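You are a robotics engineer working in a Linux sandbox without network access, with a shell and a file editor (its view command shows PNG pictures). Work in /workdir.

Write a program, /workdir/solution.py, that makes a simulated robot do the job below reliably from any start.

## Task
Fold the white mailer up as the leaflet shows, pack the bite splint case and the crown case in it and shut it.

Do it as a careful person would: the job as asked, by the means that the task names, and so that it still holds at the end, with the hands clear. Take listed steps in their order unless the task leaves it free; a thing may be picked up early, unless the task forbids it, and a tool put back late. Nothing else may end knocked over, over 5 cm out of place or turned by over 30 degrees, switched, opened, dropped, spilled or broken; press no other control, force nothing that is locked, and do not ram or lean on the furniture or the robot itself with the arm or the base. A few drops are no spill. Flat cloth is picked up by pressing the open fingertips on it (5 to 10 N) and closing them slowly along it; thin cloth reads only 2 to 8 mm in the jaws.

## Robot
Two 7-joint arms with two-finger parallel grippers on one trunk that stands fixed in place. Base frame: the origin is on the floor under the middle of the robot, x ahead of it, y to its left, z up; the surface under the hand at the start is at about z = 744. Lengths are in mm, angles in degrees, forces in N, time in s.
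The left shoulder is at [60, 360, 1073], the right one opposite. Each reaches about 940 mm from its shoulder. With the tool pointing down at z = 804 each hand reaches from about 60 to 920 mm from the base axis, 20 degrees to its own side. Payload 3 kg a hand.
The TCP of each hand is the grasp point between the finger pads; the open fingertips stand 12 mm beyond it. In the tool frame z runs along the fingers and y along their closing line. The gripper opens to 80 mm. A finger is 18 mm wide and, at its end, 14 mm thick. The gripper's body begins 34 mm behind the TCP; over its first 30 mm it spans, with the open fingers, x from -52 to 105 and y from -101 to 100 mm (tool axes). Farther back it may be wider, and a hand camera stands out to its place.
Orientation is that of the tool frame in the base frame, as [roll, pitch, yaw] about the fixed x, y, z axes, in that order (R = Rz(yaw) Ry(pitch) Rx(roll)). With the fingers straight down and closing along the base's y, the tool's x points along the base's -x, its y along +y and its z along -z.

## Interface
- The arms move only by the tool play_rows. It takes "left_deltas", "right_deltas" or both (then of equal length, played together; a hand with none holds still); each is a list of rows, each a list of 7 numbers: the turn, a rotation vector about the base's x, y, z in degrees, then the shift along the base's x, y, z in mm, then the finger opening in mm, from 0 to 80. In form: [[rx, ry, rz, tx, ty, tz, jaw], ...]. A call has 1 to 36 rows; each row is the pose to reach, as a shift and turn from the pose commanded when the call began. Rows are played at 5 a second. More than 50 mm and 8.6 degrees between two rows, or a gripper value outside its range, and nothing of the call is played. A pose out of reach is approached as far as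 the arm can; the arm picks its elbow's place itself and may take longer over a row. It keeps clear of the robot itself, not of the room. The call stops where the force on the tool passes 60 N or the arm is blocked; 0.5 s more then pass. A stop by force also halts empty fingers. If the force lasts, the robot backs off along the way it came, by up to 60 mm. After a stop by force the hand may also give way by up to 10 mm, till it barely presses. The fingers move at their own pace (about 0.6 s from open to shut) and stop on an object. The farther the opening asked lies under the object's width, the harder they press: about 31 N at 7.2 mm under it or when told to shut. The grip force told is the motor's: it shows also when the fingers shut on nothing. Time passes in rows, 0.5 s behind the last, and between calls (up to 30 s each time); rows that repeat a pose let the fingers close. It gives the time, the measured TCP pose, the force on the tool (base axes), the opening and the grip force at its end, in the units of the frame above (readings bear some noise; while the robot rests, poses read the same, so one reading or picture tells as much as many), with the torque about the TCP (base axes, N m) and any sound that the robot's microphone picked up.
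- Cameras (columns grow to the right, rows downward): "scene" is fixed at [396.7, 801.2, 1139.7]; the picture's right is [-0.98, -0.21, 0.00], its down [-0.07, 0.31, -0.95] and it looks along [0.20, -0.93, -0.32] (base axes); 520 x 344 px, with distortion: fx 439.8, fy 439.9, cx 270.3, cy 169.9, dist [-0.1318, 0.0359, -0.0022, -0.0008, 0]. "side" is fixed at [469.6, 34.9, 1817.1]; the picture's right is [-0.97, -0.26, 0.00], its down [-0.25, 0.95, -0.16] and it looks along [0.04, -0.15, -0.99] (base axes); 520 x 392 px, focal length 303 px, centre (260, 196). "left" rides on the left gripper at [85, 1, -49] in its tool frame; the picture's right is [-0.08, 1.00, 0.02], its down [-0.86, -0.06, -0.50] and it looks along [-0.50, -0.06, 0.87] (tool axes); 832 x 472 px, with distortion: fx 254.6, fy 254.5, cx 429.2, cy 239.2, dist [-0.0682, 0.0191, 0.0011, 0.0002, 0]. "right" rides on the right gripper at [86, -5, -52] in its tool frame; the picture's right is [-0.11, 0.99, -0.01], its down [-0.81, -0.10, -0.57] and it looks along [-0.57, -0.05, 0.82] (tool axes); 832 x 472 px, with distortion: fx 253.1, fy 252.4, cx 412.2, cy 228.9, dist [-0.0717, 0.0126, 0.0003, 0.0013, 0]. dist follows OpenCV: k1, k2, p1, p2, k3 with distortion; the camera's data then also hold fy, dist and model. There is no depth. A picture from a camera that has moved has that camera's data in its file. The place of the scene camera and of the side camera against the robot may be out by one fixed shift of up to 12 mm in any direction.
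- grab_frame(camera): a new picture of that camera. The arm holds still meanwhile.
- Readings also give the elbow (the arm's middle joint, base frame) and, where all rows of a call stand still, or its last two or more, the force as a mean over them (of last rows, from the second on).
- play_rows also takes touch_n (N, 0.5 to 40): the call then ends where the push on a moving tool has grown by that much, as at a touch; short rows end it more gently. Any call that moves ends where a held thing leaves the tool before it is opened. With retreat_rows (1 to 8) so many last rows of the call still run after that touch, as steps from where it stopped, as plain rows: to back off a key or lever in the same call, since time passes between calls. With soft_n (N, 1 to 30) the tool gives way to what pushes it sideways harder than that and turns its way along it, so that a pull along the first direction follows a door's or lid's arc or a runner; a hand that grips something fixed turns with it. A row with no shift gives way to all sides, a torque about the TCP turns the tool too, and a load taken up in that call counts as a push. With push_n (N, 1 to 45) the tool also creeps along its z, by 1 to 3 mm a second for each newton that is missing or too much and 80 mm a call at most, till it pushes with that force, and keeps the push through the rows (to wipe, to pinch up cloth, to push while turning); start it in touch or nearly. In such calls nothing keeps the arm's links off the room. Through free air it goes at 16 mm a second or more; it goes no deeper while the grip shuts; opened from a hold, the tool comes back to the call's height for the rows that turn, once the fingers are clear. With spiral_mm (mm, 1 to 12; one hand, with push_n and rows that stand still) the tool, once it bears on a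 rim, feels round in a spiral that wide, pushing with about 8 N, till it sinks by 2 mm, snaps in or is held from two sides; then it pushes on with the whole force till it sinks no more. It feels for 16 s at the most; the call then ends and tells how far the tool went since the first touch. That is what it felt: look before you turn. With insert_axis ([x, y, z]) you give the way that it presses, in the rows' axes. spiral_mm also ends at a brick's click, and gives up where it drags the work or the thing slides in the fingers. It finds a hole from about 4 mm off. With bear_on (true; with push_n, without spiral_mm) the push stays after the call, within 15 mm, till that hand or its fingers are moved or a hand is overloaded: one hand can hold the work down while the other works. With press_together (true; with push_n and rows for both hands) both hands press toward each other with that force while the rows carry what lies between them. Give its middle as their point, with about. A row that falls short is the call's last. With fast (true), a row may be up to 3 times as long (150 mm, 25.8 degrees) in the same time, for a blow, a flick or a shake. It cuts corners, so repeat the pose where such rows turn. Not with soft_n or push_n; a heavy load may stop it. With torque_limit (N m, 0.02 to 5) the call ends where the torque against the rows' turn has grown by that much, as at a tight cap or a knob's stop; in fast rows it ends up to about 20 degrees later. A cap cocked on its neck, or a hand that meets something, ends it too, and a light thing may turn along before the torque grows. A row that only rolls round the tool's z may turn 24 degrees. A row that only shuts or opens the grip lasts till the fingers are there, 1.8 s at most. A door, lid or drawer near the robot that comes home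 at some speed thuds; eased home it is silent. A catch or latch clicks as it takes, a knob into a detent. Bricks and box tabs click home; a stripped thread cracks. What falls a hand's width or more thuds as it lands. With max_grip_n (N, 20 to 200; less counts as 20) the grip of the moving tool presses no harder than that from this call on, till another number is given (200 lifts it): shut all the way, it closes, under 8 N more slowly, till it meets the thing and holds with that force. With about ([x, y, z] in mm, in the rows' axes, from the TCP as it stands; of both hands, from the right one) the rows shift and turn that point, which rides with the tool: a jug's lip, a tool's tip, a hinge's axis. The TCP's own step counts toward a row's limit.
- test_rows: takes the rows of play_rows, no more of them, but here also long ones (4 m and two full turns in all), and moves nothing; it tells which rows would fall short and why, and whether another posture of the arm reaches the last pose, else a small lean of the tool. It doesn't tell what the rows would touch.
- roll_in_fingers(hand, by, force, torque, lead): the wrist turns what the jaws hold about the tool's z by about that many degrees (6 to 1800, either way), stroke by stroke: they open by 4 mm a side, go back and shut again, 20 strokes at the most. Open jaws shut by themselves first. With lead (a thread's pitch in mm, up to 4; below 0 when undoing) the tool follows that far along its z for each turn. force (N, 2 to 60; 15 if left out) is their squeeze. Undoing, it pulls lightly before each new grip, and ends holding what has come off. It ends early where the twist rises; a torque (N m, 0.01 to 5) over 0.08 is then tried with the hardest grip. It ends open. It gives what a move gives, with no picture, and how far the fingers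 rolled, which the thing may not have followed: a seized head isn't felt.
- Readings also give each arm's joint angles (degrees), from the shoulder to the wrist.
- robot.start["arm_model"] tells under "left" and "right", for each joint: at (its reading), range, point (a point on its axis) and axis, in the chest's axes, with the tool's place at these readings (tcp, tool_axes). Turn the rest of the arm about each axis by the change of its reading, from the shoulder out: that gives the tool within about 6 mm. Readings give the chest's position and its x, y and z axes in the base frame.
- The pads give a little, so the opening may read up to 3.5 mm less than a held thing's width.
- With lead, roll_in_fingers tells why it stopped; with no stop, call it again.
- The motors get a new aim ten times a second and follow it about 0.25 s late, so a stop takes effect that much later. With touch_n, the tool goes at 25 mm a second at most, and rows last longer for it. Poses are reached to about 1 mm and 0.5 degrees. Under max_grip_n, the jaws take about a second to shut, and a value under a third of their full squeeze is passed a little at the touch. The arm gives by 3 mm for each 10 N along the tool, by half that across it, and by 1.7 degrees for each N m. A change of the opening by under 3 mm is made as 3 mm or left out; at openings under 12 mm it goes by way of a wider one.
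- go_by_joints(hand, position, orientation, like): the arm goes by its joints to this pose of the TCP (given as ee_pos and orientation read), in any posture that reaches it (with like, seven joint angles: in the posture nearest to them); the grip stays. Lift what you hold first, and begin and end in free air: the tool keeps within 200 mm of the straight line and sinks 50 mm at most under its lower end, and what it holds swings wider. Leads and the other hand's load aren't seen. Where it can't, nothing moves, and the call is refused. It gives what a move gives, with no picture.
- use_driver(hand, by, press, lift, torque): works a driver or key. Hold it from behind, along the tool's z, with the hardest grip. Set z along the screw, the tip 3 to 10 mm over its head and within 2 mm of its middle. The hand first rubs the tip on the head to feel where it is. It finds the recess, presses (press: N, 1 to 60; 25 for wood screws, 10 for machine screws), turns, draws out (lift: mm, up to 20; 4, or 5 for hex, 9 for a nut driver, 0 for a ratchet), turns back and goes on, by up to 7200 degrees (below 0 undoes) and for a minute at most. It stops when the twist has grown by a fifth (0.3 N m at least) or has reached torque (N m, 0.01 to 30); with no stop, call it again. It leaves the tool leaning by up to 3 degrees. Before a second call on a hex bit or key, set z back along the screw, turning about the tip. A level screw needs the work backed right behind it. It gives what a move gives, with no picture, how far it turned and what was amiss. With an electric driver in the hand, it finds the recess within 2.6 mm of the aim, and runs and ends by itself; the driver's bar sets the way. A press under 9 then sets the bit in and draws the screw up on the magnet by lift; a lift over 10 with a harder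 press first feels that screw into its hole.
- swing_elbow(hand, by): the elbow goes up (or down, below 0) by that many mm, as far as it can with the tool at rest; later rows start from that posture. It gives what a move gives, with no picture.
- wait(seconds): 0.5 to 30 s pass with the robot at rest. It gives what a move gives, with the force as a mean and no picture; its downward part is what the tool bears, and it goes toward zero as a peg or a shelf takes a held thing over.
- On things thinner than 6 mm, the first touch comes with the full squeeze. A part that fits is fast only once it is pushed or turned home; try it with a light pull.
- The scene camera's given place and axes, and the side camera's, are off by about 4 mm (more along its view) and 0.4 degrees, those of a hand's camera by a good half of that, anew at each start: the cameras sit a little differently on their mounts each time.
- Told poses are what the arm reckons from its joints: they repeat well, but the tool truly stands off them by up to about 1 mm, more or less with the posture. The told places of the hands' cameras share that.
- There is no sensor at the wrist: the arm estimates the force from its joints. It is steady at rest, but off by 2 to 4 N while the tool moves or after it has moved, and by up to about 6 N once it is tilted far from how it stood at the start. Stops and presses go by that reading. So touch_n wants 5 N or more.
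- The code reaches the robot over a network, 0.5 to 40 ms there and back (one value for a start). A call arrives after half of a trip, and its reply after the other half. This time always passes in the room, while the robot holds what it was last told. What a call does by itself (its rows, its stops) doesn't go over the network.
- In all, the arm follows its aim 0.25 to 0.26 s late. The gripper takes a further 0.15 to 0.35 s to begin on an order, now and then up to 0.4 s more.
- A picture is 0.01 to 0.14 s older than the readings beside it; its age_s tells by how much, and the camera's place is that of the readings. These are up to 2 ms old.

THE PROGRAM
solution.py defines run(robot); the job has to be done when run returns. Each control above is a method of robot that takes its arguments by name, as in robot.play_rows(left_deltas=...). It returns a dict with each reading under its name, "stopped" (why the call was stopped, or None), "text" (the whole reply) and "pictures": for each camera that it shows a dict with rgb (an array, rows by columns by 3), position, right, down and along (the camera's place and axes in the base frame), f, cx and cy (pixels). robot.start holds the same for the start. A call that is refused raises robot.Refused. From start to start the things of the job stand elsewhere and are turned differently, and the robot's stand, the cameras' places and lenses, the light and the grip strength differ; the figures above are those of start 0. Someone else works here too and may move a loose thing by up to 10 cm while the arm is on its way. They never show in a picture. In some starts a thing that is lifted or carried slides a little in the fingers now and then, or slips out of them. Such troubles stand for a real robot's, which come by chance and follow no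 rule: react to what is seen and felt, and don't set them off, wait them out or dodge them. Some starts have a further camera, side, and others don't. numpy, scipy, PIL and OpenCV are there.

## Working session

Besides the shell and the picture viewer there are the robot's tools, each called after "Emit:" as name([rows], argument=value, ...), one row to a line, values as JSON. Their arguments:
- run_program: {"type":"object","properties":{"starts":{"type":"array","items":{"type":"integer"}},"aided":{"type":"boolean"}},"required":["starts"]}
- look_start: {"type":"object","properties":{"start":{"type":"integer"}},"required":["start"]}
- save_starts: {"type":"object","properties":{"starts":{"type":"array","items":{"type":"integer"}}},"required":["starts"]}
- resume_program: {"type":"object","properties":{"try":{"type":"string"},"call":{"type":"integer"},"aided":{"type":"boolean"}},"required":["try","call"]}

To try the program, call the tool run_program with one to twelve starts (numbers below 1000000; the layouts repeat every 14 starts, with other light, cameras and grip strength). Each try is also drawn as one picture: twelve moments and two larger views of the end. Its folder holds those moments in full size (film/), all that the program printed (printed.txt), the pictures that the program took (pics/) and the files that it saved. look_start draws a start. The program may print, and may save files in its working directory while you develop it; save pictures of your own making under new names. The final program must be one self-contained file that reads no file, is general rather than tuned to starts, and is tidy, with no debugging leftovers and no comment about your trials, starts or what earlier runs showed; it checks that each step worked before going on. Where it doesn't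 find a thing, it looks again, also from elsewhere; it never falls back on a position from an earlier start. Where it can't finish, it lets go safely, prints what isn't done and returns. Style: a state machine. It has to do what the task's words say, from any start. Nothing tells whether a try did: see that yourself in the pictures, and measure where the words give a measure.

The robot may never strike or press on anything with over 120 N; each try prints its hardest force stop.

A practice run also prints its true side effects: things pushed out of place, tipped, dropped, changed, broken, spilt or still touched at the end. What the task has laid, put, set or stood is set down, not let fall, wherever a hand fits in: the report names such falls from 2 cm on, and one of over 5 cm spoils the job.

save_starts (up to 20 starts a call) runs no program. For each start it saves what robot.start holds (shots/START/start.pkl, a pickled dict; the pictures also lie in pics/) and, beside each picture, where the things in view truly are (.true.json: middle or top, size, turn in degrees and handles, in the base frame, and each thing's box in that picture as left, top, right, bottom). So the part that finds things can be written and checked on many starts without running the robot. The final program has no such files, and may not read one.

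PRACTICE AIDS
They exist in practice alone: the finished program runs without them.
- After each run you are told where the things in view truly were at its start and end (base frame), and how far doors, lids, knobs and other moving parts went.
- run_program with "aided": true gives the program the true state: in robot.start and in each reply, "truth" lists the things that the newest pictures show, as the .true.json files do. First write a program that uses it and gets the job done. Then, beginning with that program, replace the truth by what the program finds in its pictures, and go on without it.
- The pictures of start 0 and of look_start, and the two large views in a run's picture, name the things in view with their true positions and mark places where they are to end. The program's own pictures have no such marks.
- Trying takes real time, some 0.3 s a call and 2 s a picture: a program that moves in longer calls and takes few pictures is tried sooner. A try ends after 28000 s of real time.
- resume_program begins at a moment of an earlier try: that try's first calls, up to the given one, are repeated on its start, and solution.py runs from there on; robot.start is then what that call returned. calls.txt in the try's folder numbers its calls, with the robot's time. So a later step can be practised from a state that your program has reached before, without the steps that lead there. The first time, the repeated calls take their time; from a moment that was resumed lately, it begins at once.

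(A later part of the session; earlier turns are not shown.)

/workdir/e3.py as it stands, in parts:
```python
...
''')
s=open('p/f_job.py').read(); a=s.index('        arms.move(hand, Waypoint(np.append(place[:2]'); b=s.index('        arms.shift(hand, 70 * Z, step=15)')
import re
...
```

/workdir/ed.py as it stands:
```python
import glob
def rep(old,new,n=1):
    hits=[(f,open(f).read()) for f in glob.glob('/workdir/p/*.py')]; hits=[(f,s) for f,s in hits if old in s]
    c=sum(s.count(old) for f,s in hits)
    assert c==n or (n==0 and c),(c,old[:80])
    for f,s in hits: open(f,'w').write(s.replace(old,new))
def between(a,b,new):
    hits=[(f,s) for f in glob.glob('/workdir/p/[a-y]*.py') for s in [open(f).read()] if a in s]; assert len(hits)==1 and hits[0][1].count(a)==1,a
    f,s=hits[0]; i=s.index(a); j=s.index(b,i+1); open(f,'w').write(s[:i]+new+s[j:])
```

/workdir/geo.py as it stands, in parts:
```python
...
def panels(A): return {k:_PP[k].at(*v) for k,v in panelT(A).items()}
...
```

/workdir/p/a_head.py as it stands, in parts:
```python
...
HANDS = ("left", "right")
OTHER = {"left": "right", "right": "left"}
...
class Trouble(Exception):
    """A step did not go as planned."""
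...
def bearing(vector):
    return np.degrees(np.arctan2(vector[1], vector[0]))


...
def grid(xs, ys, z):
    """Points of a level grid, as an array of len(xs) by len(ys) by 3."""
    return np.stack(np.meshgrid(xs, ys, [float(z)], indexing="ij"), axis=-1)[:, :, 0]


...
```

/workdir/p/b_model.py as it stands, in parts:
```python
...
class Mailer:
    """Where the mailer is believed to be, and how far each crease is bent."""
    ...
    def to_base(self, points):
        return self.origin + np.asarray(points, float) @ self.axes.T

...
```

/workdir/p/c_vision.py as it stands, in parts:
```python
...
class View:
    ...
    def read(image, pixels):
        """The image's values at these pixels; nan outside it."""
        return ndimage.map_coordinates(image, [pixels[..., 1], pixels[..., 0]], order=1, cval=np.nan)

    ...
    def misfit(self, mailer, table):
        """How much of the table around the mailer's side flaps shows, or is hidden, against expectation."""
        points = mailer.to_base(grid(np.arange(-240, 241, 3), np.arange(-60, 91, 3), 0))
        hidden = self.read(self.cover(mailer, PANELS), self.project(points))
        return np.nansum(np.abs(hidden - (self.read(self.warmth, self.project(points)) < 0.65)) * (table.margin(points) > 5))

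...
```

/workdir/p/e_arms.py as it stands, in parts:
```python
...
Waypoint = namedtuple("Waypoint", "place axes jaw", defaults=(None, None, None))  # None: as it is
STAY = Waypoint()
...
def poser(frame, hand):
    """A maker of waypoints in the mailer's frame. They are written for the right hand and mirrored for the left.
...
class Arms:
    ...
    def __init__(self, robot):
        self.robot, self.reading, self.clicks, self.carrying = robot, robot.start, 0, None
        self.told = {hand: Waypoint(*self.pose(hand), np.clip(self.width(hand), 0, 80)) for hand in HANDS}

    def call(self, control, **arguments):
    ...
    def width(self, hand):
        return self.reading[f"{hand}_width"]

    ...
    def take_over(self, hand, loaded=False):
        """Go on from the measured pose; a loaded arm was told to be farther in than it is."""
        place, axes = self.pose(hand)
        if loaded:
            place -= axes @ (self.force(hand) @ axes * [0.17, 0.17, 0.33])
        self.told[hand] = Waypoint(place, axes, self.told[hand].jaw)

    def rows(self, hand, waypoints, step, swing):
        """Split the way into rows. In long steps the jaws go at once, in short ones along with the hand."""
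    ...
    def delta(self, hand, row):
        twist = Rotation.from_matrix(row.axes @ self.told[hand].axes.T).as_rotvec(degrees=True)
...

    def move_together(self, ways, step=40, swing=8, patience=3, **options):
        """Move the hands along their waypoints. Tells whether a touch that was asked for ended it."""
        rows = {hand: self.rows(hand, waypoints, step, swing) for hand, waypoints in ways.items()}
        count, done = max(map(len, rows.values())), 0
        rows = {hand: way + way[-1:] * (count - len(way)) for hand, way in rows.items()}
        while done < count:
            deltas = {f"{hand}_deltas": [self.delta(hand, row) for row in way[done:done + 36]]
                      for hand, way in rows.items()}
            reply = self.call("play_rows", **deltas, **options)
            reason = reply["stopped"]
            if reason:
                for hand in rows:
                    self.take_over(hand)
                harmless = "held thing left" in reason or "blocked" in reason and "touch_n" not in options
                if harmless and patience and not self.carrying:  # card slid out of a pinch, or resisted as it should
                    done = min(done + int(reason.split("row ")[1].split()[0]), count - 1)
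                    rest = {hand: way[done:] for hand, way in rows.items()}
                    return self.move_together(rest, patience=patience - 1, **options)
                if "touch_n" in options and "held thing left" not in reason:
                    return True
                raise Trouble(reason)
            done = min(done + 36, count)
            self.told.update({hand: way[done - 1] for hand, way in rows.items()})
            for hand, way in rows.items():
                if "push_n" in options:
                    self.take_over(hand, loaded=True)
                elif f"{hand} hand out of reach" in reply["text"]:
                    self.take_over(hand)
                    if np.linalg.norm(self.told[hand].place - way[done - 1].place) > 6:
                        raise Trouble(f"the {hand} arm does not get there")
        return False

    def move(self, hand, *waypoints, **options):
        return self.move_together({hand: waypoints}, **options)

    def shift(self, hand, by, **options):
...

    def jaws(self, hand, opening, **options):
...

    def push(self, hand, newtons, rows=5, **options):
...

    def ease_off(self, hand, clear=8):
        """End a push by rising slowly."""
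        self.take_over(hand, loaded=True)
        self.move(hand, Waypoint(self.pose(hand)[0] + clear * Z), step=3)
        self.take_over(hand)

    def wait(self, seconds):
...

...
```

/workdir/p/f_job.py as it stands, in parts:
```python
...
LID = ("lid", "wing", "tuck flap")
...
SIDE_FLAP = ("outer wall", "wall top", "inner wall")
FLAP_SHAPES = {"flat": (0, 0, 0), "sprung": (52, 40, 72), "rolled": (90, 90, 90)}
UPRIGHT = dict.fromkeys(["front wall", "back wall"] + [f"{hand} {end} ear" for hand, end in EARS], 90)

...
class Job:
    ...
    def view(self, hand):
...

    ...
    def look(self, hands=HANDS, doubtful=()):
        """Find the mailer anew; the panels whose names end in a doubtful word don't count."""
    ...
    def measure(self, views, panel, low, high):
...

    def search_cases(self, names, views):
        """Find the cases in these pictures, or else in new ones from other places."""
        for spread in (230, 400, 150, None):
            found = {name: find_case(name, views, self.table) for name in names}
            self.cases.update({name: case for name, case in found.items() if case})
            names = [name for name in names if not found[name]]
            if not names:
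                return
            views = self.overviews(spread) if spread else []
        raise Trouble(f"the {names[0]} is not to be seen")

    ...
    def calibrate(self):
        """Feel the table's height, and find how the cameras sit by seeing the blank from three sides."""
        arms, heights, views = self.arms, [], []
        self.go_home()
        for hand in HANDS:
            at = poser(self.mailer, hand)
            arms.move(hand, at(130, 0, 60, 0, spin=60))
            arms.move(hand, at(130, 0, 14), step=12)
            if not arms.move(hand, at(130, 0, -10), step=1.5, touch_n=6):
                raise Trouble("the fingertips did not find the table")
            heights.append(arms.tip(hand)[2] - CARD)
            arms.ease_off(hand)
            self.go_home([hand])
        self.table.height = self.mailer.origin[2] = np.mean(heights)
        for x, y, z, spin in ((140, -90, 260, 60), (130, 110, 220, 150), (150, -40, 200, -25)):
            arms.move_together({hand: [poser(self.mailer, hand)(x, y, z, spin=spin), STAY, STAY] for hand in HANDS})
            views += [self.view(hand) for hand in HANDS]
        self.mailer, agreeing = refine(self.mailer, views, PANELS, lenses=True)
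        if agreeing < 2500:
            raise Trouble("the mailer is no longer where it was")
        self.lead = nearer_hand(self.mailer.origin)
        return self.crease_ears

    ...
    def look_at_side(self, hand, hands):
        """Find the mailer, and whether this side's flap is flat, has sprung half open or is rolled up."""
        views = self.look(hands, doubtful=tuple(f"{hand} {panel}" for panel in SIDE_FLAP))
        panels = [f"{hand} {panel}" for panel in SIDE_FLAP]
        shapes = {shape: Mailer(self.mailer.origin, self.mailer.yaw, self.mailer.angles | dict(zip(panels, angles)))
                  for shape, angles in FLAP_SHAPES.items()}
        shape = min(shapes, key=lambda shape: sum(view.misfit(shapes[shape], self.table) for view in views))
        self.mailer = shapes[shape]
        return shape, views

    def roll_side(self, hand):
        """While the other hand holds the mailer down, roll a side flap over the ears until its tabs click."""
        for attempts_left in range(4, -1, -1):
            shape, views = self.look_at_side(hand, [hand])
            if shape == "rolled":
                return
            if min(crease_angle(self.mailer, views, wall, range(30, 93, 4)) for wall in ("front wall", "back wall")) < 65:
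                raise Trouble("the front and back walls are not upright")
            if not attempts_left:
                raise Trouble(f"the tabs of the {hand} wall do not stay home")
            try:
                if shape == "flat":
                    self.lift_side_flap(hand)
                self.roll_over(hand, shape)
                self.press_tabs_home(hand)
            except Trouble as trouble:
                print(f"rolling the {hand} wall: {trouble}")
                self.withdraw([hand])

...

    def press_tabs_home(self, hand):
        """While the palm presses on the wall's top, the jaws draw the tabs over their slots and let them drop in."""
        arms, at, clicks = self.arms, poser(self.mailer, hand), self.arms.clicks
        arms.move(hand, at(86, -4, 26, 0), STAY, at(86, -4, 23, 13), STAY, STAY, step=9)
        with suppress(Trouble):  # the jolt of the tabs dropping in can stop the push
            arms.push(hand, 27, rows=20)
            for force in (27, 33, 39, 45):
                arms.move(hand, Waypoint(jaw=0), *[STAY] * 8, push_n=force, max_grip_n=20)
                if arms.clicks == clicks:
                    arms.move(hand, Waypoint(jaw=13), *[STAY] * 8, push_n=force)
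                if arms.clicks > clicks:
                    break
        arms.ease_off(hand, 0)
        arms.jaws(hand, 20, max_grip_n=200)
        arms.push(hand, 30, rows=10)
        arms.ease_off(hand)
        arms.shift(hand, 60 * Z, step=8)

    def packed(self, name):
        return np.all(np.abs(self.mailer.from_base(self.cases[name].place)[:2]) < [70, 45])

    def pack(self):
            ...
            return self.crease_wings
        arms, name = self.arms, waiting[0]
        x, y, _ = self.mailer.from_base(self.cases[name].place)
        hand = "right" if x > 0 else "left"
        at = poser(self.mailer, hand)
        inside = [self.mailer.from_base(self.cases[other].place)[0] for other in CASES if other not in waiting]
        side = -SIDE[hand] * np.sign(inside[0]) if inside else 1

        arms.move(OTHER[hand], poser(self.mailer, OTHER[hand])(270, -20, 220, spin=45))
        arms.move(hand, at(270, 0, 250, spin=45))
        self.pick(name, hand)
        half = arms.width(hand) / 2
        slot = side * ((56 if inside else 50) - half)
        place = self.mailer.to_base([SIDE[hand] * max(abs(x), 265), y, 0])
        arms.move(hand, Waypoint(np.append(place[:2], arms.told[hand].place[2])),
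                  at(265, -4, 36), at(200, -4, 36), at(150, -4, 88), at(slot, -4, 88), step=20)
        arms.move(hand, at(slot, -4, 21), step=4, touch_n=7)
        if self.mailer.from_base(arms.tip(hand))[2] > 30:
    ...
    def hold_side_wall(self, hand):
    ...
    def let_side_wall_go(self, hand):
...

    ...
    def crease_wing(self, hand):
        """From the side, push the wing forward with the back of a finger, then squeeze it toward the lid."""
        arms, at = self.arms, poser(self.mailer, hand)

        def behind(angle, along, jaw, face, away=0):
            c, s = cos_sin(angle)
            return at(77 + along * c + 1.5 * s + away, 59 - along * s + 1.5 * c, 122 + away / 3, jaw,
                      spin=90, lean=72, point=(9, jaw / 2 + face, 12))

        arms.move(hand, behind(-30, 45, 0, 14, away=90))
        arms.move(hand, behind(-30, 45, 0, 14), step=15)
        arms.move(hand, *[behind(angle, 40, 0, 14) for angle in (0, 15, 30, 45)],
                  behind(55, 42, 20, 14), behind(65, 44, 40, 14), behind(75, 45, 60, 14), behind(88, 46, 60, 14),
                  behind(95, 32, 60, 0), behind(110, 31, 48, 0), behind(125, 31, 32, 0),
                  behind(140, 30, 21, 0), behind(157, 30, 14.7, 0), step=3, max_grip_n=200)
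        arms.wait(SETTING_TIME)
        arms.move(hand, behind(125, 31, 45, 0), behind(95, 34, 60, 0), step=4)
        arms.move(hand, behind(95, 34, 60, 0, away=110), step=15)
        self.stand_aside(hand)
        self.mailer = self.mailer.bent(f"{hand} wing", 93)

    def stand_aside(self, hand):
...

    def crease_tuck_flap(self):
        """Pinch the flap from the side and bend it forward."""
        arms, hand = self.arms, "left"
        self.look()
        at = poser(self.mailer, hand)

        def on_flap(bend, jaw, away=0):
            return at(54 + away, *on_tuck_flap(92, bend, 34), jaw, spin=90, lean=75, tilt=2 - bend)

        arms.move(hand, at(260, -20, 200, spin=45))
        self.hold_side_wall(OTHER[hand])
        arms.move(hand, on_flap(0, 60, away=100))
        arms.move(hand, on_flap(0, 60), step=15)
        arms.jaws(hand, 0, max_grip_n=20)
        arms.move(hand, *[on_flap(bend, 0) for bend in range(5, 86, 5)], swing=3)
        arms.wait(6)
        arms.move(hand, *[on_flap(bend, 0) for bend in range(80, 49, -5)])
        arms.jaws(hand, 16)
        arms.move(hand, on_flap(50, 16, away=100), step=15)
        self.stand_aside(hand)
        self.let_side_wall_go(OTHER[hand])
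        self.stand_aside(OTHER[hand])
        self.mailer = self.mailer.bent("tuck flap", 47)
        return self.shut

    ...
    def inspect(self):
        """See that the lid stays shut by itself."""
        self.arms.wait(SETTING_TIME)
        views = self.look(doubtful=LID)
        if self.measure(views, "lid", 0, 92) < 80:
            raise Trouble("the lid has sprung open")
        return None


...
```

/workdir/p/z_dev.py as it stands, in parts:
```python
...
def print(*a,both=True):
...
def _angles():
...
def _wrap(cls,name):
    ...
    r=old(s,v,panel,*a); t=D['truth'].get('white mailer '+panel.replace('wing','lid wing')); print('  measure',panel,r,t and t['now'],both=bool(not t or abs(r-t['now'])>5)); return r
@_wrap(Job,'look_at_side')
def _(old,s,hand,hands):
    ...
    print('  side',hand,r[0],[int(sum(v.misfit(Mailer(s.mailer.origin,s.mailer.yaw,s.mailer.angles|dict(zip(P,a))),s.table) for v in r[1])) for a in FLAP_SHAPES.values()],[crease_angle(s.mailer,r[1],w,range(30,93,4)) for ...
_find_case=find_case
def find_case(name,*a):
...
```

```bash
cd /workdir && ./lg 2
```

```text
#### 050_start3
 [survey 0 t0]
  case bite  err -1.3,-6.2 y1 -2.6,1.3
  case crown err -6.2,0.5 y-2 -3.0,-6.0
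  plan 102 590,30,738 from 574,277,738 -147 @-3.8,2.5,-2.8 y0.3 {'crown': '776,-176'}
  case crown err -5.9,0.8 y-0 -3.4,-6.2 [survey 20 t36]
  case bite  err -1.3,-6.6 y0 -2.7,0.9
  case crown err -6.7,1.8 y-3 -2.6,-5.9
  plan 82 590,30,738 from 574,277,738 -147 @-3.9,2.4,-2.8 y0.3 {} [survey 36 t72]
  plan 30 590,30,735 from 588,32,735 -90 @0.5,4.0,0.4 y0.2 {} [calibrate 42 t77] [crease_ears 64 t122] .1200 .1275 .1410 .1515 .1625
  measure left back ear 88.0 95.0
  measure right back ear 89.0 95.4 [raise_front_wall 141 t332] .1440
  look 160 moved -0.8,4.7 -0.5 L 710 @0.5,1.7,0.4 y-0.3 F=24
  NOTE 163 crank:993 stopped in row 1 (left hand): the force on the tool passed its limit at 60 N (the readings are from after the stop)
raise front wall: stopped in row 1 (left hand): the force on the tool passed its limit at 60 N (the readings are from after the stop) [raise_front_wall 171 t392]
  look 174 moved 1.3,-0.3 -0.3 L 1330 @0.2,1.1,0.4 y-0.0 F=24
  look 195 moved 0.3,3.6 2.0 L 1340 @-0.5,1.4,0.4 y-0.0 F=53 [raise_back_wall 195 t440]
  look 198 moved -0.1,0.4 -0.1 L 985 @-0.3,1.1,0.4 y0.1 F=53
  look 212 moved -1.6,1.0 0.5 L 500 @0.4,1.1,0.4 y-0.4 F=53 B=16
  look 224 moved -1.0,0.4 0.8 L 480 @1.3,-0.3,0.4 y-0.2 F=53 B=24
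  look 235 moved 1.4,-0.5 -1.3 L 680 @-1.1,-0.9,0.4 y0.1 F=52 B=82 [roll_first_side 241 t546]
  look 243 moved -2.6,-1.1 0.7 L 510 @2.6,1.2,0.4 y0.4 B=82 RFe=97 RBe=98
  side left flat [606, 2021, 2194] [84.0, 82.0]
  NOTE 257 press_tabs_home:1143 stopped in row 1 (right hand): the force on the tool passed its limit at 60 N (the readings are from after the stop)
rolling the left wall: stopped in row 1 (right hand): the force on the tool passed its limit at 60 N (the readings are from after the stop)
  look 263 moved 0.0,0.0 0.0 L 140 @-50.2,10.7,0.4 y-2.6 F=52 B=39 LFe=88 RFe=76 RBe=77 Lt=36 Li=56 Ro=2
roll first side: the mailer is not where it was [raise_back_wall 266 t608]
  look 269 moved -48.1,11.6 -2.5 L 740 @-2.1,-1.0,0.4 y-0.1 F=52 LFe=88 RFe=76 LBe=84 RBe=77 Lo=48 Lt=36 Li=56 Ro=4
  NOTE 276 crank:993 stopped in row 1 (left hand): the held thing left the tool
  look 287 moved 0.0,0.0 0.0 L 265 @1.6,-46.0,0.4 y-0.1 F=52 B=38 RBe=77 Lo=42 Lt=48 Li=65
raise back wall: the mailer is not where it was [raise_back_wall 291 t658]
  look 298 moved 0.0,0.0 0.0 L 30 @1.7,-50.0,0.4 y0.9 RFe=76 RBe=77 Lo=42 Lt=42 Li=57 Ro=4
raise back wall: the mailer is not where it was [raise_back_wall 298 t665]
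  look 303 moved 0.0,0.0 0.0 L 20 @1.7,-50.0,0.4 y0.9 RFe=76 RBe=77 Lo=42 Lt=42 Li=57 Ro=4
raise back wall: the mailer is not where it was [raise_back_wall 303 t670]
  look 308 moved 0.0,0.0 0.0 L 35 @1.7,-50.0,0.4 y0.9 RFe=76 RBe=77 Lo=42 Lt=42 Li=57 Ro=4
raise back wall: the mailer is not where it was
Not done: the step 'raise back wall' and all that follows it. The mailer is not packed and shut.
END t674 RFe=76 RBe=77 Lo=42 Lt=42 Li=57 Ro=4 bite  -454,34,10 y-13 crown 257,208,9 y10

#### 050_start5
 [survey 0 t0]
  plan 151 590,30,749 from 615,46,749 -156 @1.6,0.4,-0.8 y-0.3 {}
  NOTE 14 drag:862 stopped in row 18 (right hand): the force on the tool passed its limit at 60 N (the readings are from after the stop)
arrange: stopped in row 18 (right hand): the force on the tool passed its limit at 60 N (the readings are from after the stop) [survey 20 t40]
  plan 154 590,30,748 from 579,50,748 -111 @-1.7,4.2,0.5 y0.0 {} [survey 36 t71]
  plan 30 590,30,749 from 597,30,749 -90 @-0.4,-2.6,-0.5 y-0.6 {} [calibrate 42 t77] [crease_ears 64 t122] .1245 .1360 .1450 .1525 .1650
  measure left back ear 89.0 94.9
  measure right back ear 102.0 93.3 [raise_front_wall 141 t336] .1285
  look 160 moved -0.0,2.2 -0.4 L 620 @-0.5,0.0,0.1 y0.5 F=25
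  look 177 moved 1.1,0.3 0.2 L 1350 @-0.6,0.8,0.1 y0.3 F=54 [raise_back_wall 177 t413]
  look 180 moved -0.1,0.2 -0.0 L 915 @-0.5,0.5,0.1 y0.3 F=54
  look 194 moved -0.9,0.9 1.2 L 505 @0.4,-1.4,0.1 y0.1 F=54 B=15
  look 206 moved -0.5,-0.2 0.3 L 470 @-0.2,-2.2,0.1 y-0.2 F=53 B=24
  look 217 moved 0.5,-0.7 -1.2 L 645 @-0.7,-0.5,0.1 y1.0 F=53 B=86 [roll_first_side 223 t521]
  look 225 moved -1.2,-1.5 0.3 L 540 @0.5,1.1,0.1 y0.7 F=92 B=86
  side left flat [583, 2005, 2173] [84.0, 86.0]
  look 255 moved 1.3,1.2 0.1 L 485 @0.2,0.9,0.1 y0.6 B=86 RBe=97
  side left sprung [2026, 559, 929] [78.0, 86.0]
  NOTE 264 press_tabs_home:1147 heard: click, click
  look 273 moved 0.4,0.8 -0.1 L 470 @1.8,0.2,0.1 y0.7 B=86 RFe=99 RBe=99
  side left rolled [2217, 974, 583] [84.0, 86.0] [roll_second_side 275 t650]
  look 278 moved 3.4,-2.5 0.1 L 1225 @-0.6,0.6,0.1 y0.6 Lt=88
  side right flat [1040, 2959, 3446] [86.0, 86.0]
  look 284 moved 0.6,-0.2 -0.1 L 685 @-1.1,0.8,0.1 y0.7 B=87 Lt=88
  side right flat [1294, 2735, 2904] [86.0, 86.0]
  NOTE 298 press_tabs_home:1143 stopped in row 3 (right hand): the held thing left the tool
  look 315 moved 4.0,1.5 -0.2 L 590 @-2.2,0.4,0.1 y-0.1 B=87 Lt=88
  side right sprung [2435, 983, 1352] [86.0, 86.0]
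  NOTE 323 press_tabs_home:1145 heard: click, click
  look 333 moved -0.1,-0.4 -0.8 L 615 @-1.0,0.8,0.1 y0.7 Lt=88 Rt=88
  side right rolled [2568, 1335, 935] [86.0, 90.0] [pack 335 t789]
  look 338 moved -1.6,-1.4 0.5 L 1615 @-0.4,0.2,0.1 y0.2 Lt=88 Rt=88
  case bite  None [pack 364 t831]
  look 369 moved -0.3,-0.2 0.0 L 1600 @-0.1,0.4,0.1 y0.1 Lt=88 Rt=88 [pack 387 t866]
  look 392 moved -2.7,-0.4 -0.4 L 1615 @-0.4,0.7,0.1 y0.5 Lt=88 Rt=88
  case bite  err 3.0,-4.0 y3 -4.6,-4.5 [crease_wings 392 t871]
  look 395 moved 0.3,0.2 -0.0 L 1615 @-0.7,0.4,0.1 y0.5 Lt=88 Rt=88
  look 415 moved -0.3,2.6 -0.4 L 1690 @-0.5,0.8,0.1 y0.9 Lw=96 Lt=88 [crease_tuck_flap 432 t965]
  look 435 moved 1.0,1.7 -0.0 L 1765 @0.5,0.2,0.1 y-0.1 Lw=96 Rw=96 [shut 456 t1023]
  look 461 moved 0.4,0.9 -0.7 L 1700 @-0.0,0.3,0.1 y0.6 tuck=47 Lw=96 Rw=96
  look 467 moved -0.1,0.5 -0.0 L 800 @-0.9,0.7,0.1 y0.6 tuck=47 Rw=96 [inspect 481 t1082]
  look 485 moved -0.8,0.5 -1.2 L 1510 @-0.1,0.3,0.1 y-0.2 lid=92 Lw=96 Rw=96
  measure lid 66.0 91.5
inspect: the lid has sprung open [inspect 485 t1092]
  look 489 moved -0.0,-0.2 -0.0 L 1625 @-0.1,0.4,0.1 y-0.2 lid=92 Lw=96 Rw=96
  measure lid 64.0 91.5
inspect: the lid has sprung open [inspect 489 t1102]
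  look 493 moved -0.2,-0.0 -0.1 L 1565 @0.1,0.4,0.1 y-0.1 lid=92 Lw=96 Rw=96
  measure lid 63.0 91.5
inspect: the lid has sprung open [inspect 493 t1112]
  look 497 moved 0.0,-0.1 0.0 L 1665 @0.0,0.5,0.1 y-0.1 lid=92 Lw=96 Rw=96
  measure lid 64.0 91.5
inspect: the lid has sprung open
Not done: the step 'inspect' and all that follows it. The mailer is not packed and shut.
END t1122 lid=92 Lw=96 Rw=96 bite  38,0,14 y2 crown -31,-2,13 y-0
```

```bash
cd /workdir && cat > ts <<'E'
#!/bin/bash
# short trace: no elbows, no go_home
/workdir/tr "$@" | grep -v "go_home" | sed -E 's/ e[0-9-]+,[0-9]+ j[0-9-]+,[0-9-]+//g; s/^ +//; s/; the commanded.*//; s/ \(the readings.*//' | cut -c1-160
E
chmod +x ts; ./ts 158 165 050_start3; ./ts 250 260 050_start3
```

```text
look 160 moved -0.8,4.7 -0.5 L 710 @0.5,1.7,0.4 y-0.3 F=24
measure front wall 25.0 24.5
161 crank:991 |l -84.2,-71.9,93.6 F 2,-2,2 w29.8 |r 174.4,0.9,2.8 F 2,-1,30 w59.6 | F=24 @0.5,1.7,0.4 y-0.3
162 crank:992 |l -84.9,-72.0,48.8 F 2,-1,0 w29.8 |r 174.4,0.9,2.8 F 3,-1,30 w59.6 | F=24 @0.5,1.7,0.4 y-0.3
NOTE 163 crank:993 stopped in row 1 (left hand): the force on the tool passed its limit at 60 N
163 crank:993 |l -84.4,-71.4,48.8 F 2,-2,2 w3.1 | F=24 @1.5,1.8,0.4 y-0.3
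raise front wall: stopped in row 1 (left hand): the force on the tool passed its limit at 60 N
164 withdraw:771 |l -84.5,-72.5,49.5 F 2,-2,2 w30.2 | F=24 @1.5,1.8,0.4 y-0.3
165 withdraw:773 |l -84.5,-72.6,49.5 F 2,-2,2 w42.2 | F=24 @1.5,1.8,0.4 y-0.3
250 roll_over:1125 |l -237.4,-4.7,9.6 F 1,1,2 w0.0 |r 138.5,2.6,5.9 F 0,-5,34 w0.0 | B=82 RFe=99 RBe=100 Lt=10 Li=6 @4.6,3.1,0.4 y0.4
251 roll_over:1126 |l -137.7,-3.6,74.3 F -1,1,2 w59.8 |r 137.6,2.9,5.6 F -1,-4,35 w0.0 | RFe=102 RBe=102 Lo=51 Lt=55 Li=18 @5.6,3.1,0.4 y0.4
252 roll_over:1126 |l -81.0,-4.4,67.1 F 0,1,4 w63.0 |r 137.5,2.9,5.6 F -1,-4,35 w0.0 | RFe=102 RBe=102 Lt=54 Li=15 @5.6,4.1,0.4 y0.4
253 roll_over:1136 |l -62.5,-3.8,62.3 F 1,1,5 w65.7 |r 137.5,2.9,5.6 F -1,-4,35 w0.0 | RFe=102 RBe=102 Lt=63 Li=17 @5.6,4.1,0.4 y0.4
254 roll_over:1136 |l -67.3,-3.5,35.9 F 2,-1,4 w49.1 |r 137.4,2.9,5.6 F -1,-4,36 w0.0 | B=83 RFe=102 RBe=102 Lo=86 Lt=74 Li=54 @5.6,4.1,0.4 y0.4
255 roll_over:1136 |l -77.9,-3.7,29.5 F 4,-0,2 w24.4 |r 137.3,3.0,5.6 F -1,-4,36 w0.0 | B=83 RFe=102 RBe=102 Lt=80 Li=85 @5.6,4.1,0.4 y0.4
256 roll_over:1136 |l -79.6,-3.7,30.2 F 10,-1,7 w12.4 |r 137.3,3.2,5.7 F -2,-3,35 w0.0 | B=83 RFe=101 RBe=102 Lt=70 Li=105 @4.6,4.1,0.4 y0.4
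NOTE 257 press_tabs_home:1143 stopped in row 1 (right hand): the force on the tool passed its limit at 60 N
257 press_tabs_home:1143 |l -81.6,-2.7,30.3 F 1,-0,1 w9.0 | F=83 B=82 RFe=98 Lt=72 Li=109 @3.6,4.2,0.4 y-0.6
rolling the left wall: stopped in row 1 (right hand): the force on the tool passed its limit at 60 N
258 withdraw:771 |l -80.5,-2.8,29.9 F 0,-0,2 w13.4 | F=82 B=82 RFe=98 Lt=69 Li=104 @2.6,4.2,0.4 y-0.6
259 withdraw:773 |l -80.2,-2.8,30.2 F 0,-0,2 w25.4 | F=82 B=82 RFe=98 Lt=67 Li=96 @2.6,4.2,0.4 y-0.6
260 withdraw:774 |l -81.4,-3.4,119.8 F 1,-0,0 w25.6 | F=78 RFe=79 RBe=78 Lo=88 Lt=58 Li=88 Ro=21 Rt=3 Ri=2 @-29.4,3.1,46.4 y-0.6 TILT27
```

```bash
cd /workdir && ./ts 12 15 050_start5; ./ts 238 252 050_start5 | sed -E 's/\|r [^|]*//';  ./ts 261 270 050_start5 | sed -E 's/\|r [^|]*//'; ./ts 297 312 050_start5 | sed -E 's/\|l [^|]*//'
```

```text
12 drag:858 |l -168.0,-84.5,-0.4 F -0,1,2 w0.0 |r 162.5,88.8,-1.3 F 0,-0,2 w0.0 |  @1.6,0.4,-0.8 y-0.3
13 drag:861 |l -151.4,-66.2,-0.2 F -7,-5,3 w0.0 |r 146.4,70.7,-1.3 F 6,4,0 w0.0 |  @-0.7,0.3,-0.8 y-0.3
NOTE 14 drag:862 stopped in row 18 (right hand): the force on the tool passed its limit at 60 N
14 drag:862 |l -31.4,-167.1,-0.4 F 5,-8,12 w0.0 |r 78.9,143.7,-1.0 F 1,2,-2 w1.2 |  @29.0,-14.1,-0.8 y44.7
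arrange: stopped in row 18 (right hand): the force on the tool passed its limit at 60 N
15 withdraw:771 |l -31.7,-168.2,3.2 F -2,-3,-1 w0.0 | LFe=4 @28.6,-15.1,-0.8 y44.7
238 roll_over:1136 |l -79.6,-3.3,28.5 F 9,1,-0 w15.6 | B=86 RBe=97 Lt=36 Li=132 @1.5,1.1,0.1 y0.7
239 press_tabs_home:1143 |l -82.4,-3.0,25.9 F 4,-0,4 w14.0 | B=86 RBe=97 Lt=48 Li=126 @1.5,1.1,0.1 y0.7
240 press_tabs_home:1145 |l -81.6,-2.1,22.3 F 2,-8,28 w13.6 | B=86 RBe=97 Lt=70 Li=105 @1.5,1.1,0.1 y0.7
241 press_tabs_home:1147 |l -81.8,-2.0,22.3 F 2,-7,26 w12.4 | B=86 Lt=70 Li=106 @1.5,1.1,0.1 y0.7
242 press_tabs_home:1149 |l -81.9,-2.0,22.3 F -1,-7,29 w12.2 | B=86 Lt=70 Li=106 @1.5,1.1,0.1 y0.7
243 press_tabs_home:1147 |l -81.9,-2.0,22.3 F -1,-9,33 w12.0 | B=86 Lt=70 Li=106 @1.5,1.1,0.1 y0.7
244 press_tabs_home:1149 |l -81.9,-1.9,22.3 F -1,-8,33 w12.0 | B=86 Lt=70 Li=106 @1.5,1.1,0.1 y0.7
245 press_tabs_home:1147 |l -82.1,-1.9,22.3 F -3,-11,40 w11.8 | B=86 Lt=70 Li=107 @1.5,1.1,0.1 y0.7
246 press_tabs_home:1149 |l -82.2,-1.8,22.3 F -2,-11,38 w11.6 | B=86 Lt=70 Li=107 @1.5,2.1,0.1 y0.7
247 press_tabs_home:1147 |l -82.2,-1.7,22.3 F -3,-13,45 w11.6 | B=86 Lt=70 Li=107 @1.5,2.1,0.1 y0.7
248 press_tabs_home:1149 |l -82.3,-1.7,22.3 F -3,-13,44 w11.4 | B=86 Lt=70 Li=107 @1.5,2.1,0.1 y0.7
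249 press_tabs_home:1152 |l -82.6,-1.7,22.4 F 6,8,9 w11.0 | B=86 Lt=70 Li=108 @1.5,2.1,0.1 y0.7
250 press_tabs_home:1153 |l -82.1,-2.0,23.0 F -1,-0,1 w20.4 | B=86 Lt=64 Li=108 @1.5,2.1,0.1 y0.7
251 press_tabs_home:1154 |l -81.2,-1.6,21.9 F -4,-13,30 w20.4 | B=86 Lt=75 Li=96 @1.5,2.1,0.1 y0.7
252 press_tabs_home:1155 |l -82.9,-4.0,25.8 F 0,1,-2 w20.4 | B=86 Lt=67 Li=105 @1.5,2.1,0.1 y0.7
261 roll_over:1136 |l -82.8,-4.2,27.4 F 2,1,0 w13.6 | B=86 RFe=99 RBe=99 Lt=57 Li=120 @2.2,0.9,0.1 y0.6
262 press_tabs_home:1143 |l -84.4,-3.9,24.0 F 3,1,1 w13.0 | B=86 RFe=99 RBe=99 Lt=60 Li=119 @2.2,0.9,0.1 y0.6
263 press_tabs_home:1145 |l -84.0,-3.2,22.1 F -1,-8,26 w12.8 | B=86 RFe=99 RBe=99 Lt=71 Li=108 @2.2,0.9,0.1 y0.6
NOTE 264 press_tabs_home:1147 heard: click, click
264 press_tabs_home:1147 |l -82.5,-3.2,20.0 F 3,-5,26 w9.6 | B=86 RFe=99 RBe=99 @2.2,0.9,0.1 y0.6
265 press_tabs_home:1152 |l -82.5,-3.2,20.0 F 4,2,6 w9.6 | B=86 RFe=99 RBe=99 @2.2,0.9,0.1 y0.6
266 press_tabs_home:1153 |l -82.3,-3.6,20.2 F -1,-0,0 w20.4 | B=86 RFe=99 RBe=99 Lt=88 @2.2,0.9,0.1 y0.6
267 press_tabs_home:1154 |l -81.5,-2.6,20.0 F -4,-9,32 w20.4 | B=86 RFe=99 RBe=99 @2.2,0.9,0.1 y0.6
268 press_tabs_home:1155 |l -83.4,-5.3,25.4 F -0,-0,-2 w20.4 | B=86 RFe=99 RBe=99 Lt=88 @2.2,0.9,0.1 y0.6
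269 press_tabs_home:1156 |l -83.5,-4.7,85.3 F -1,1,-4 w20.4 | RFe=99 RBe=99 Lt=88 @2.2,0.9,0.1 y0.6
297 roll_over:1136 |r 82.6,-3.8,27.8 F -4,-0,-1 w14.8 | Lt=88 Rt=38 Ri=130 @0.9,0.8,0.1 y-0.3
NOTE 298 press_tabs_home:1143 stopped in row 3 (right hand): the held thing left the tool
298 press_tabs_home:1143 |r 84.7,-3.7,26.3 F -5,1,-1 w13.6 | Lt=88 Rt=49 Ri=124 @1.9,0.8,0.1 y-0.3
299 press_tabs_home:1143 |r 85.2,-3.4,25.1 F -5,-2,3 w13.6 | Lt=88 Rt=49 Ri=124 @1.9,0.8,0.1 y-0.3
300 press_tabs_home:1145 |r 84.7,-2.7,21.2 F 0,-9,26 w13.2 | Lt=88 Rt=71 Ri=105 @1.9,0.8,0.1 y-0.3
301 press_tabs_home:1147 |r 85.2,-2.7,21.2 F 2,-10,27 w12.2 | Lt=88 Rt=70 Ri=106 @1.8,1.8,0.1 y-0.3
302 press_tabs_home:1149 |r 85.4,-2.7,21.2 F 2,-10,28 w12.0 | Lt=88 Rt=70 Ri=106 @1.8,1.8,0.1 y-0.3
303 press_tabs_home:1147 |r 85.4,-2.6,21.2 F 3,-12,32 w12.0 | Lt=88 Rt=70 Ri=106 @1.8,1.8,0.1 y-0.3
304 press_tabs_home:1149 |r 85.4,-2.6,21.2 F 3,-12,32 w12.0 | Lt=88 Rt=70 Ri=107 @1.8,1.8,0.1 y-0.3
305 press_tabs_home:1147 |r 85.4,-2.5,21.2 F 4,-14,39 w11.6 | Lt=88 Rt=70 Ri=107 @1.8,1.8,0.1 y-0.3
306 press_tabs_home:1149 |r 85.5,-2.5,21.0 F 5,-12,38 w11.6 | Lt=88 Rt=70 Ri=107 @1.8,1.8,0.1 y-0.3
307 press_tabs_home:1147 |r 85.5,-2.4,21.0 F 6,-14,45 w11.6 | Lt=88 Rt=70 Ri=107 @1.8,1.8,0.1 y-0.3
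308 press_tabs_home:1149 |r 85.5,-2.3,21.0 F 6,-14,45 w11.6 | Lt=88 Rt=70 Ri=107 @1.8,1.8,0.1 y-0.3
309 press_tabs_home:1152 |r 85.6,-2.4,21.1 F -5,5,11 w11.4 | Lt=88 Rt=70 Ri=107 @1.8,1.8,0.1 y-0.3
310 press_tabs_home:1153 |r 86.1,-2.7,21.9 F -2,-3,1 w20.4 | Lt=88 Rt=64 Ri=108 @1.8,1.8,0.1 y-0.3
311 press_tabs_home:1154 |r 84.6,-2.1,20.6 F 4,-13,30 w20.4 | Lt=88 Rt=75 Ri=96 @1.8,1.8,0.1 y-0.3
312 press_tabs_home:1155 |r 87.0,-4.9,24.2 F -3,0,-2 w20.6 | Lt=88 Rt=66 Ri=107 @1.8,1.8,1.1 y-0.3
```

```bash
cd /workdir && grep -h -o -E "stopped in row.*|back(ed|s) off.*|gave way.*" runs/*/printed.txt runs/*/log.txt runs/*/calls.txt 2>/dev/null | sed -E 's/row [0-9]+/row N/; s/(left|right) hand/H/' | cut -c1-200 | sort | uniq -c | sort -rn | head -20; sed -n '163p;257p' runs/050_start3/calls.txt | cut -c1-400
```

```text
     14 stopped in row N (H): the force on the tool passed its limit at 60 N (the readings are from after the stop); the commanded pose is now the measured one
     11 stopped in row N (H): the held thing left the tool; the commanded pose is now the measured one
      6 stopped in row N (H): the force on the tool changed by as much as was asked; the c
      4 stopped in row N (H): the force on the tool passed its limit at 69 N (the readings are from after the stop); the commanded pose is now the measured one
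      4 stopped in row N (H): the force on the tool changed by as much as was asked; the commanded pose now lies on the row's line, as far along as the tool got
      3 stopped in row N (H): the force on the tool changed by as much as was asked; the 
      2 stopped in row N (H): the held thing left the tool; the commanded pose is now the measured one']
      2 stopped in row N (H): the force on the tool passed its limit at 67 N (the readings are from after the stop); the commanded pose is now the measured one
      2 stopped in row N (H): the force on the tool passed its limit at 65 N (the readings are from after the stop); the commanded pose is now the measured one
      2 stopped in row N (H): the force on the tool passed its limit at 63 N (the readings are from after the stop); the commanded pose is now the measured one
      2 stopped in row N (H): the force on the tool changed by as much as was asked; the
      2 stopped in row N (H): the arm was blocked (hand on something outside); the commanded pose is now the measured one
      2 stopped in row N (H): the arm was blocked (arm near the other arm); the commanded pose is now the measured one
      1 stopped in row N (H): the force on the tool passed its limit at 75 N (the readings
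      1 stopped in row N (H): the force on the tool passed its limit at 75 N (the reading
      1 stopped in row N (H): the force on the tool passed its limit at 64 N (the reading
      1 stopped in row N (H): the force on the tool passed its limit at 60 N (the readings
      1 stopped in row N (H): the force on the tool passed its limit at 179 N (the readin
163 377.7 s play_rows
257 590.5 s play_rows
```

```bash
cd /workdir && cat > e8.py <<'E'
from ed import *
import re,glob
between('''    def press_tabs_home(self, hand):''','''    def packed(self, name):''','''    def press_tabs_home(self, hand):
        """While the palm presses on the wall's top, the jaws draw the tabs over their slots and let them drop in."""
        arms, at, clicks = self.arms, poser(self.mailer, hand), self.arms.clicks
        arms.move(hand, at(86, -4, 26, 0), *[STAY] * 20, step=9)
        squeezes = [stage for force in (33, 39, 45, 45) for stage in ((0, 15), (0, force), (0, 25), (13, 25))]
        for jaw, force in [(13, 10), (13, 28), (13, 28)] + squeezes:
            if arms.clicks == clicks:
                arms.move(hand, Waypoint(jaw=jaw), *[STAY] * 9, push_n=force)
        arms.ease_off(hand, 0)
        arms.jaws(hand, 20)
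        arms.push(hand, 30, rows=10)
        arms.ease_off(hand)
        arms.shift(hand, 60 * Z, step=8)

''')
rep('''        self.robot, self.reading, self.clicks, self.carrying = robot, robot.start, 0, None
''','''        self.robot, self.reading, self.clicks = robot, robot.start, 0
        self.carrying, self.bearing = None, {}
''')
between('''        while done < count:
            deltas''','''            done = min(done + 36, count)
''','''        self.bearing = {hand: newtons for hand, newtons in self.bearing.items() if hand not in ways}
        while done < count:
            deltas = {f"{hand}_deltas": [self.delta(hand, row) for row in way[done:done + 36]]
                      for hand, way in rows.items()}
            reply = self.call("play_rows", **deltas, **options)
            reason = reply["stopped"]
            if reason:
                self.recover(rows, reason)
                if "as was asked" in reason:
                    return True
                if not patience or self.carrying and "held thing left" in reason:
                    raise Trouble(reason)
                # A jolt, or card sliding out of a pinch, stops the arm too: go on with the remaining rows.
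                done = min(done + int(reason.split("row ")[1].split()[0]) - 1, count - 1)
                rest = {hand: way[done:] for hand, way in rows.items()}
                return self.move_together(rest, patience=patience - 1, **options)
''')
rep("patience=3","patience=2")
rep('''    def move(self, hand, *waypoints, **options):''','''    def recover(self, hands, reason):
        """After a stop the arms stay where they are, and an overload has ended a lasting push."""
        for hand in hands:
            self.take_over(hand)
        if "passed its limit" in reason:
            for hand, newtons in self.bearing.items():
                self.take_over(hand)
                self.bear_on(hand, newtons)

    def move(self, hand, *waypoints, **options):''')
rep('''    def ease_off(self, hand, clear=8):''','''    def bear_on(self, hand, newtons):
        """Push, and go on pushing while the other hand works."""
        self.push(hand, newtons, bear_on=True)
        self.bearing = {hand: newtons}

    def ease_off(self, hand, clear=8):''')
s=open('p/f_job.py').read(); s=re.sub(r'arms\.push\((\w+), (\d+), bear_on=True\)',r'arms.bear_on(\1, \2)',s); open('p/f_job.py','w').write(s)
between('''        views = self.look(hands, doubtful=tuple(f"{hand} {panel}" for panel in SIDE_FLAP))''','''    def roll_side(self, hand):''','''        panels = tuple(f"{hand} {panel}" for panel in SIDE_FLAP)
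        views = self.look(hands, doubtful=panels)
        return self.likeliest(views, panels, FLAP_SHAPES), views

''')
rep('''    def search_cases(self, names, views):''','''    def likeliest(self, views, panels, shapes):
        """Which of the shapes the pictures show; each gives the bends of these panels."""
        origin, yaw, angles = self.mailer.origin, self.mailer.yaw, self.mailer.angles
        mailers = {shape: Mailer(origin, yaw, angles | dict(zip(panels, bends))) for shape, bends in shapes.items()}
        best = min(mailers, key=lambda shape: sum(view.misfit(mailers[shape], self.table) for view in views))
        self.mailer = mailers[best]
        return best

    def search_cases(self, names, views):''')
rep('''        """How much of the table around the mailer's side flaps shows, or is hidden, against expectation."""
        points = mailer.to_base(grid(np.arange(-240, 241, 3), np.arange(-60, 91, 3), 0))''','''        """How much of the table on both sides of the mailer shows, or is hidden, against expectation."""
        points = mailer.to_base(grid(np.arange(-330, 331, 3), np.arange(-60, 91, 3), 0))''')
between('''        views = self.look(doubtful=LID)
        if self.measure(views, "lid", 0, 92) < 80:''','''            raise Trouble("the lid has sprung open")''','''        self.look(doubtful=LID)
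        self.arms.move_together({hand: [poser(self.mailer, hand)(150, -50, 190, spin=90, lean=25), STAY, STAY]
                                 for hand in HANDS})
        if self.likeliest([self.view(hand) for hand in HANDS], ["lid"], LID_SHAPES) != "shut":
''')
rep('''UPRIGHT = ''','''LID_SHAPES = {"shut": [90], "ajar": [78], "open": [55]}
UPRIGHT = ''')
rep('''        for hand in HANDS:
            self.look()
            self.arms.move(hand, poser(self.mailer, hand)(260, -20, 200, spin=45))
            self.hold_side_wall(OTHER[hand])
            self.crease_wing(hand)
            self.let_side_wall_go(OTHER[hand])
        return self.crease_tuck_flap
''','''        """Crease the first wing that is still flat."""
        views = self.look(doubtful=("wing",))
        flat = [hand for hand in HANDS if self.measure(views, f"{hand} wing", 0, 96) < 45]
        if not flat:
            return self.crease_tuck_flap
        self.stand_aside(flat[0])
        self.hold_side_wall(OTHER[flat[0]])
        self.crease_wing(flat[0])
        self.let_side_wall_go(OTHER[flat[0]])
        return self.crease_wings
''')
rep('''        arms.move(hand, at(260, -20, 200, spin=45))
''','''        self.stand_aside(hand)
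''')
rep('''        arms.wait(6)
''','''        arms.wait(6)
        if not 1 < arms.width(hand) < 8:
            raise Trouble("the jaws missed the tuck flap")
''')
rep('''        arms.move(OTHER[hand], poser(self.mailer, OTHER[hand])(270, -20, 220, spin=45))
''','''        self.stand_aside(OTHER[hand])
''')
s=open('p/z_dev.py').read(); i=s.index("@_wrap(Job,'look_at_side')"); j=s.index("_find_case=")
s=s[:i]+'''@_wrap(Job,'likeliest')
def _(old,s,views,P,shapes):
    r=old(s,views,P,shapes)
    print('  shape',P[0],r,[int(sum(v.misfit(Mailer(s.mailer.origin,s.mailer.yaw,s.mailer.angles|dict(zip(P,a))),s.table) for v in views)) for a in shapes.values()],_angles(),both=r not in('flat','rolled')); return r
'''+s[j:]; open('p/z_dev.py','w').write(s)
E
python3 e8.py && cat > lg <<'E'
#!/bin/bash
# lg N : logs of the last N runs, short
for d in $(ls -dtr /workdir/runs/* | tail -${1:-1}); do echo "#### $(basename $d)"; python3 - $d <<'P'
import sys,re
out=''
AB={'survey':'sv','calibrate':'cal','crease_ears':'ears','raise_front_wall':'FW','raise_back_wall':'BW','roll_first_side':'R1','roll_second_side':'R2','crease_wings':'wing','crease_tuck_flap':'tuck'}
for l in open(sys.argv[1]+'/log.txt').read().split('\n'):
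    l=re.sub(r' [LR][FB]e=9[2-9]| [LR][ti]=88','',l); l=re.sub(r'; the commanded.*| \(the readings.*|approached as far as the arm can: |the force on the tool passed its |stopped in ','',l)
    m=re.match(r'  look \d+ moved (\S+),(\S+) (\S+) L (\d+) (?:@(\S+),(\S+),\S+ y(\S+))?(.*)',l)
    if m and max(abs(float(m[1])),abs(float(m[2])))<8 and (not m[5] or max(abs(float(m[5])),abs(float(m[6])))<2.6 and abs(float(m[7]))<1.5) and 'TILT' not in l: out+=f' .{int(m[4])//100}'+''.join('/'+x for x in m[8].split() if x[0] in 'Btl'); continue
    m=re.match(r'  case \w+ +err (\S+),(\S+) ',l)
    if m and abs(float(m[1]))+abs(float(m[2]))<11: continue
    m=re.match(r'  measure .*(ear|wing) (\S+) (\S+)',l)
    if m and float(m[2])>(78 if m[1]=='ear' else 60) and (m[3]=='None' or float(m[3])>85): continue
    if l.startswith('== arrange') or l.startswith('  plan') and '{}' in l: continue
    if 'heard: click, click' in l: out+=' cc'+l.split()[1]; continue
    if 'held thing left' in l and 'NOTE' in l: out+=' HL'+l.split()[1]; continue
    if l.startswith('=='): a=l.split(); out+=f' [{AB.get(a[1],a[1])} {a[3]}]'
    elif l: out+='\n'+l[:190]
print(out)
P
done
E
./mk
```

```text
(no output)
```

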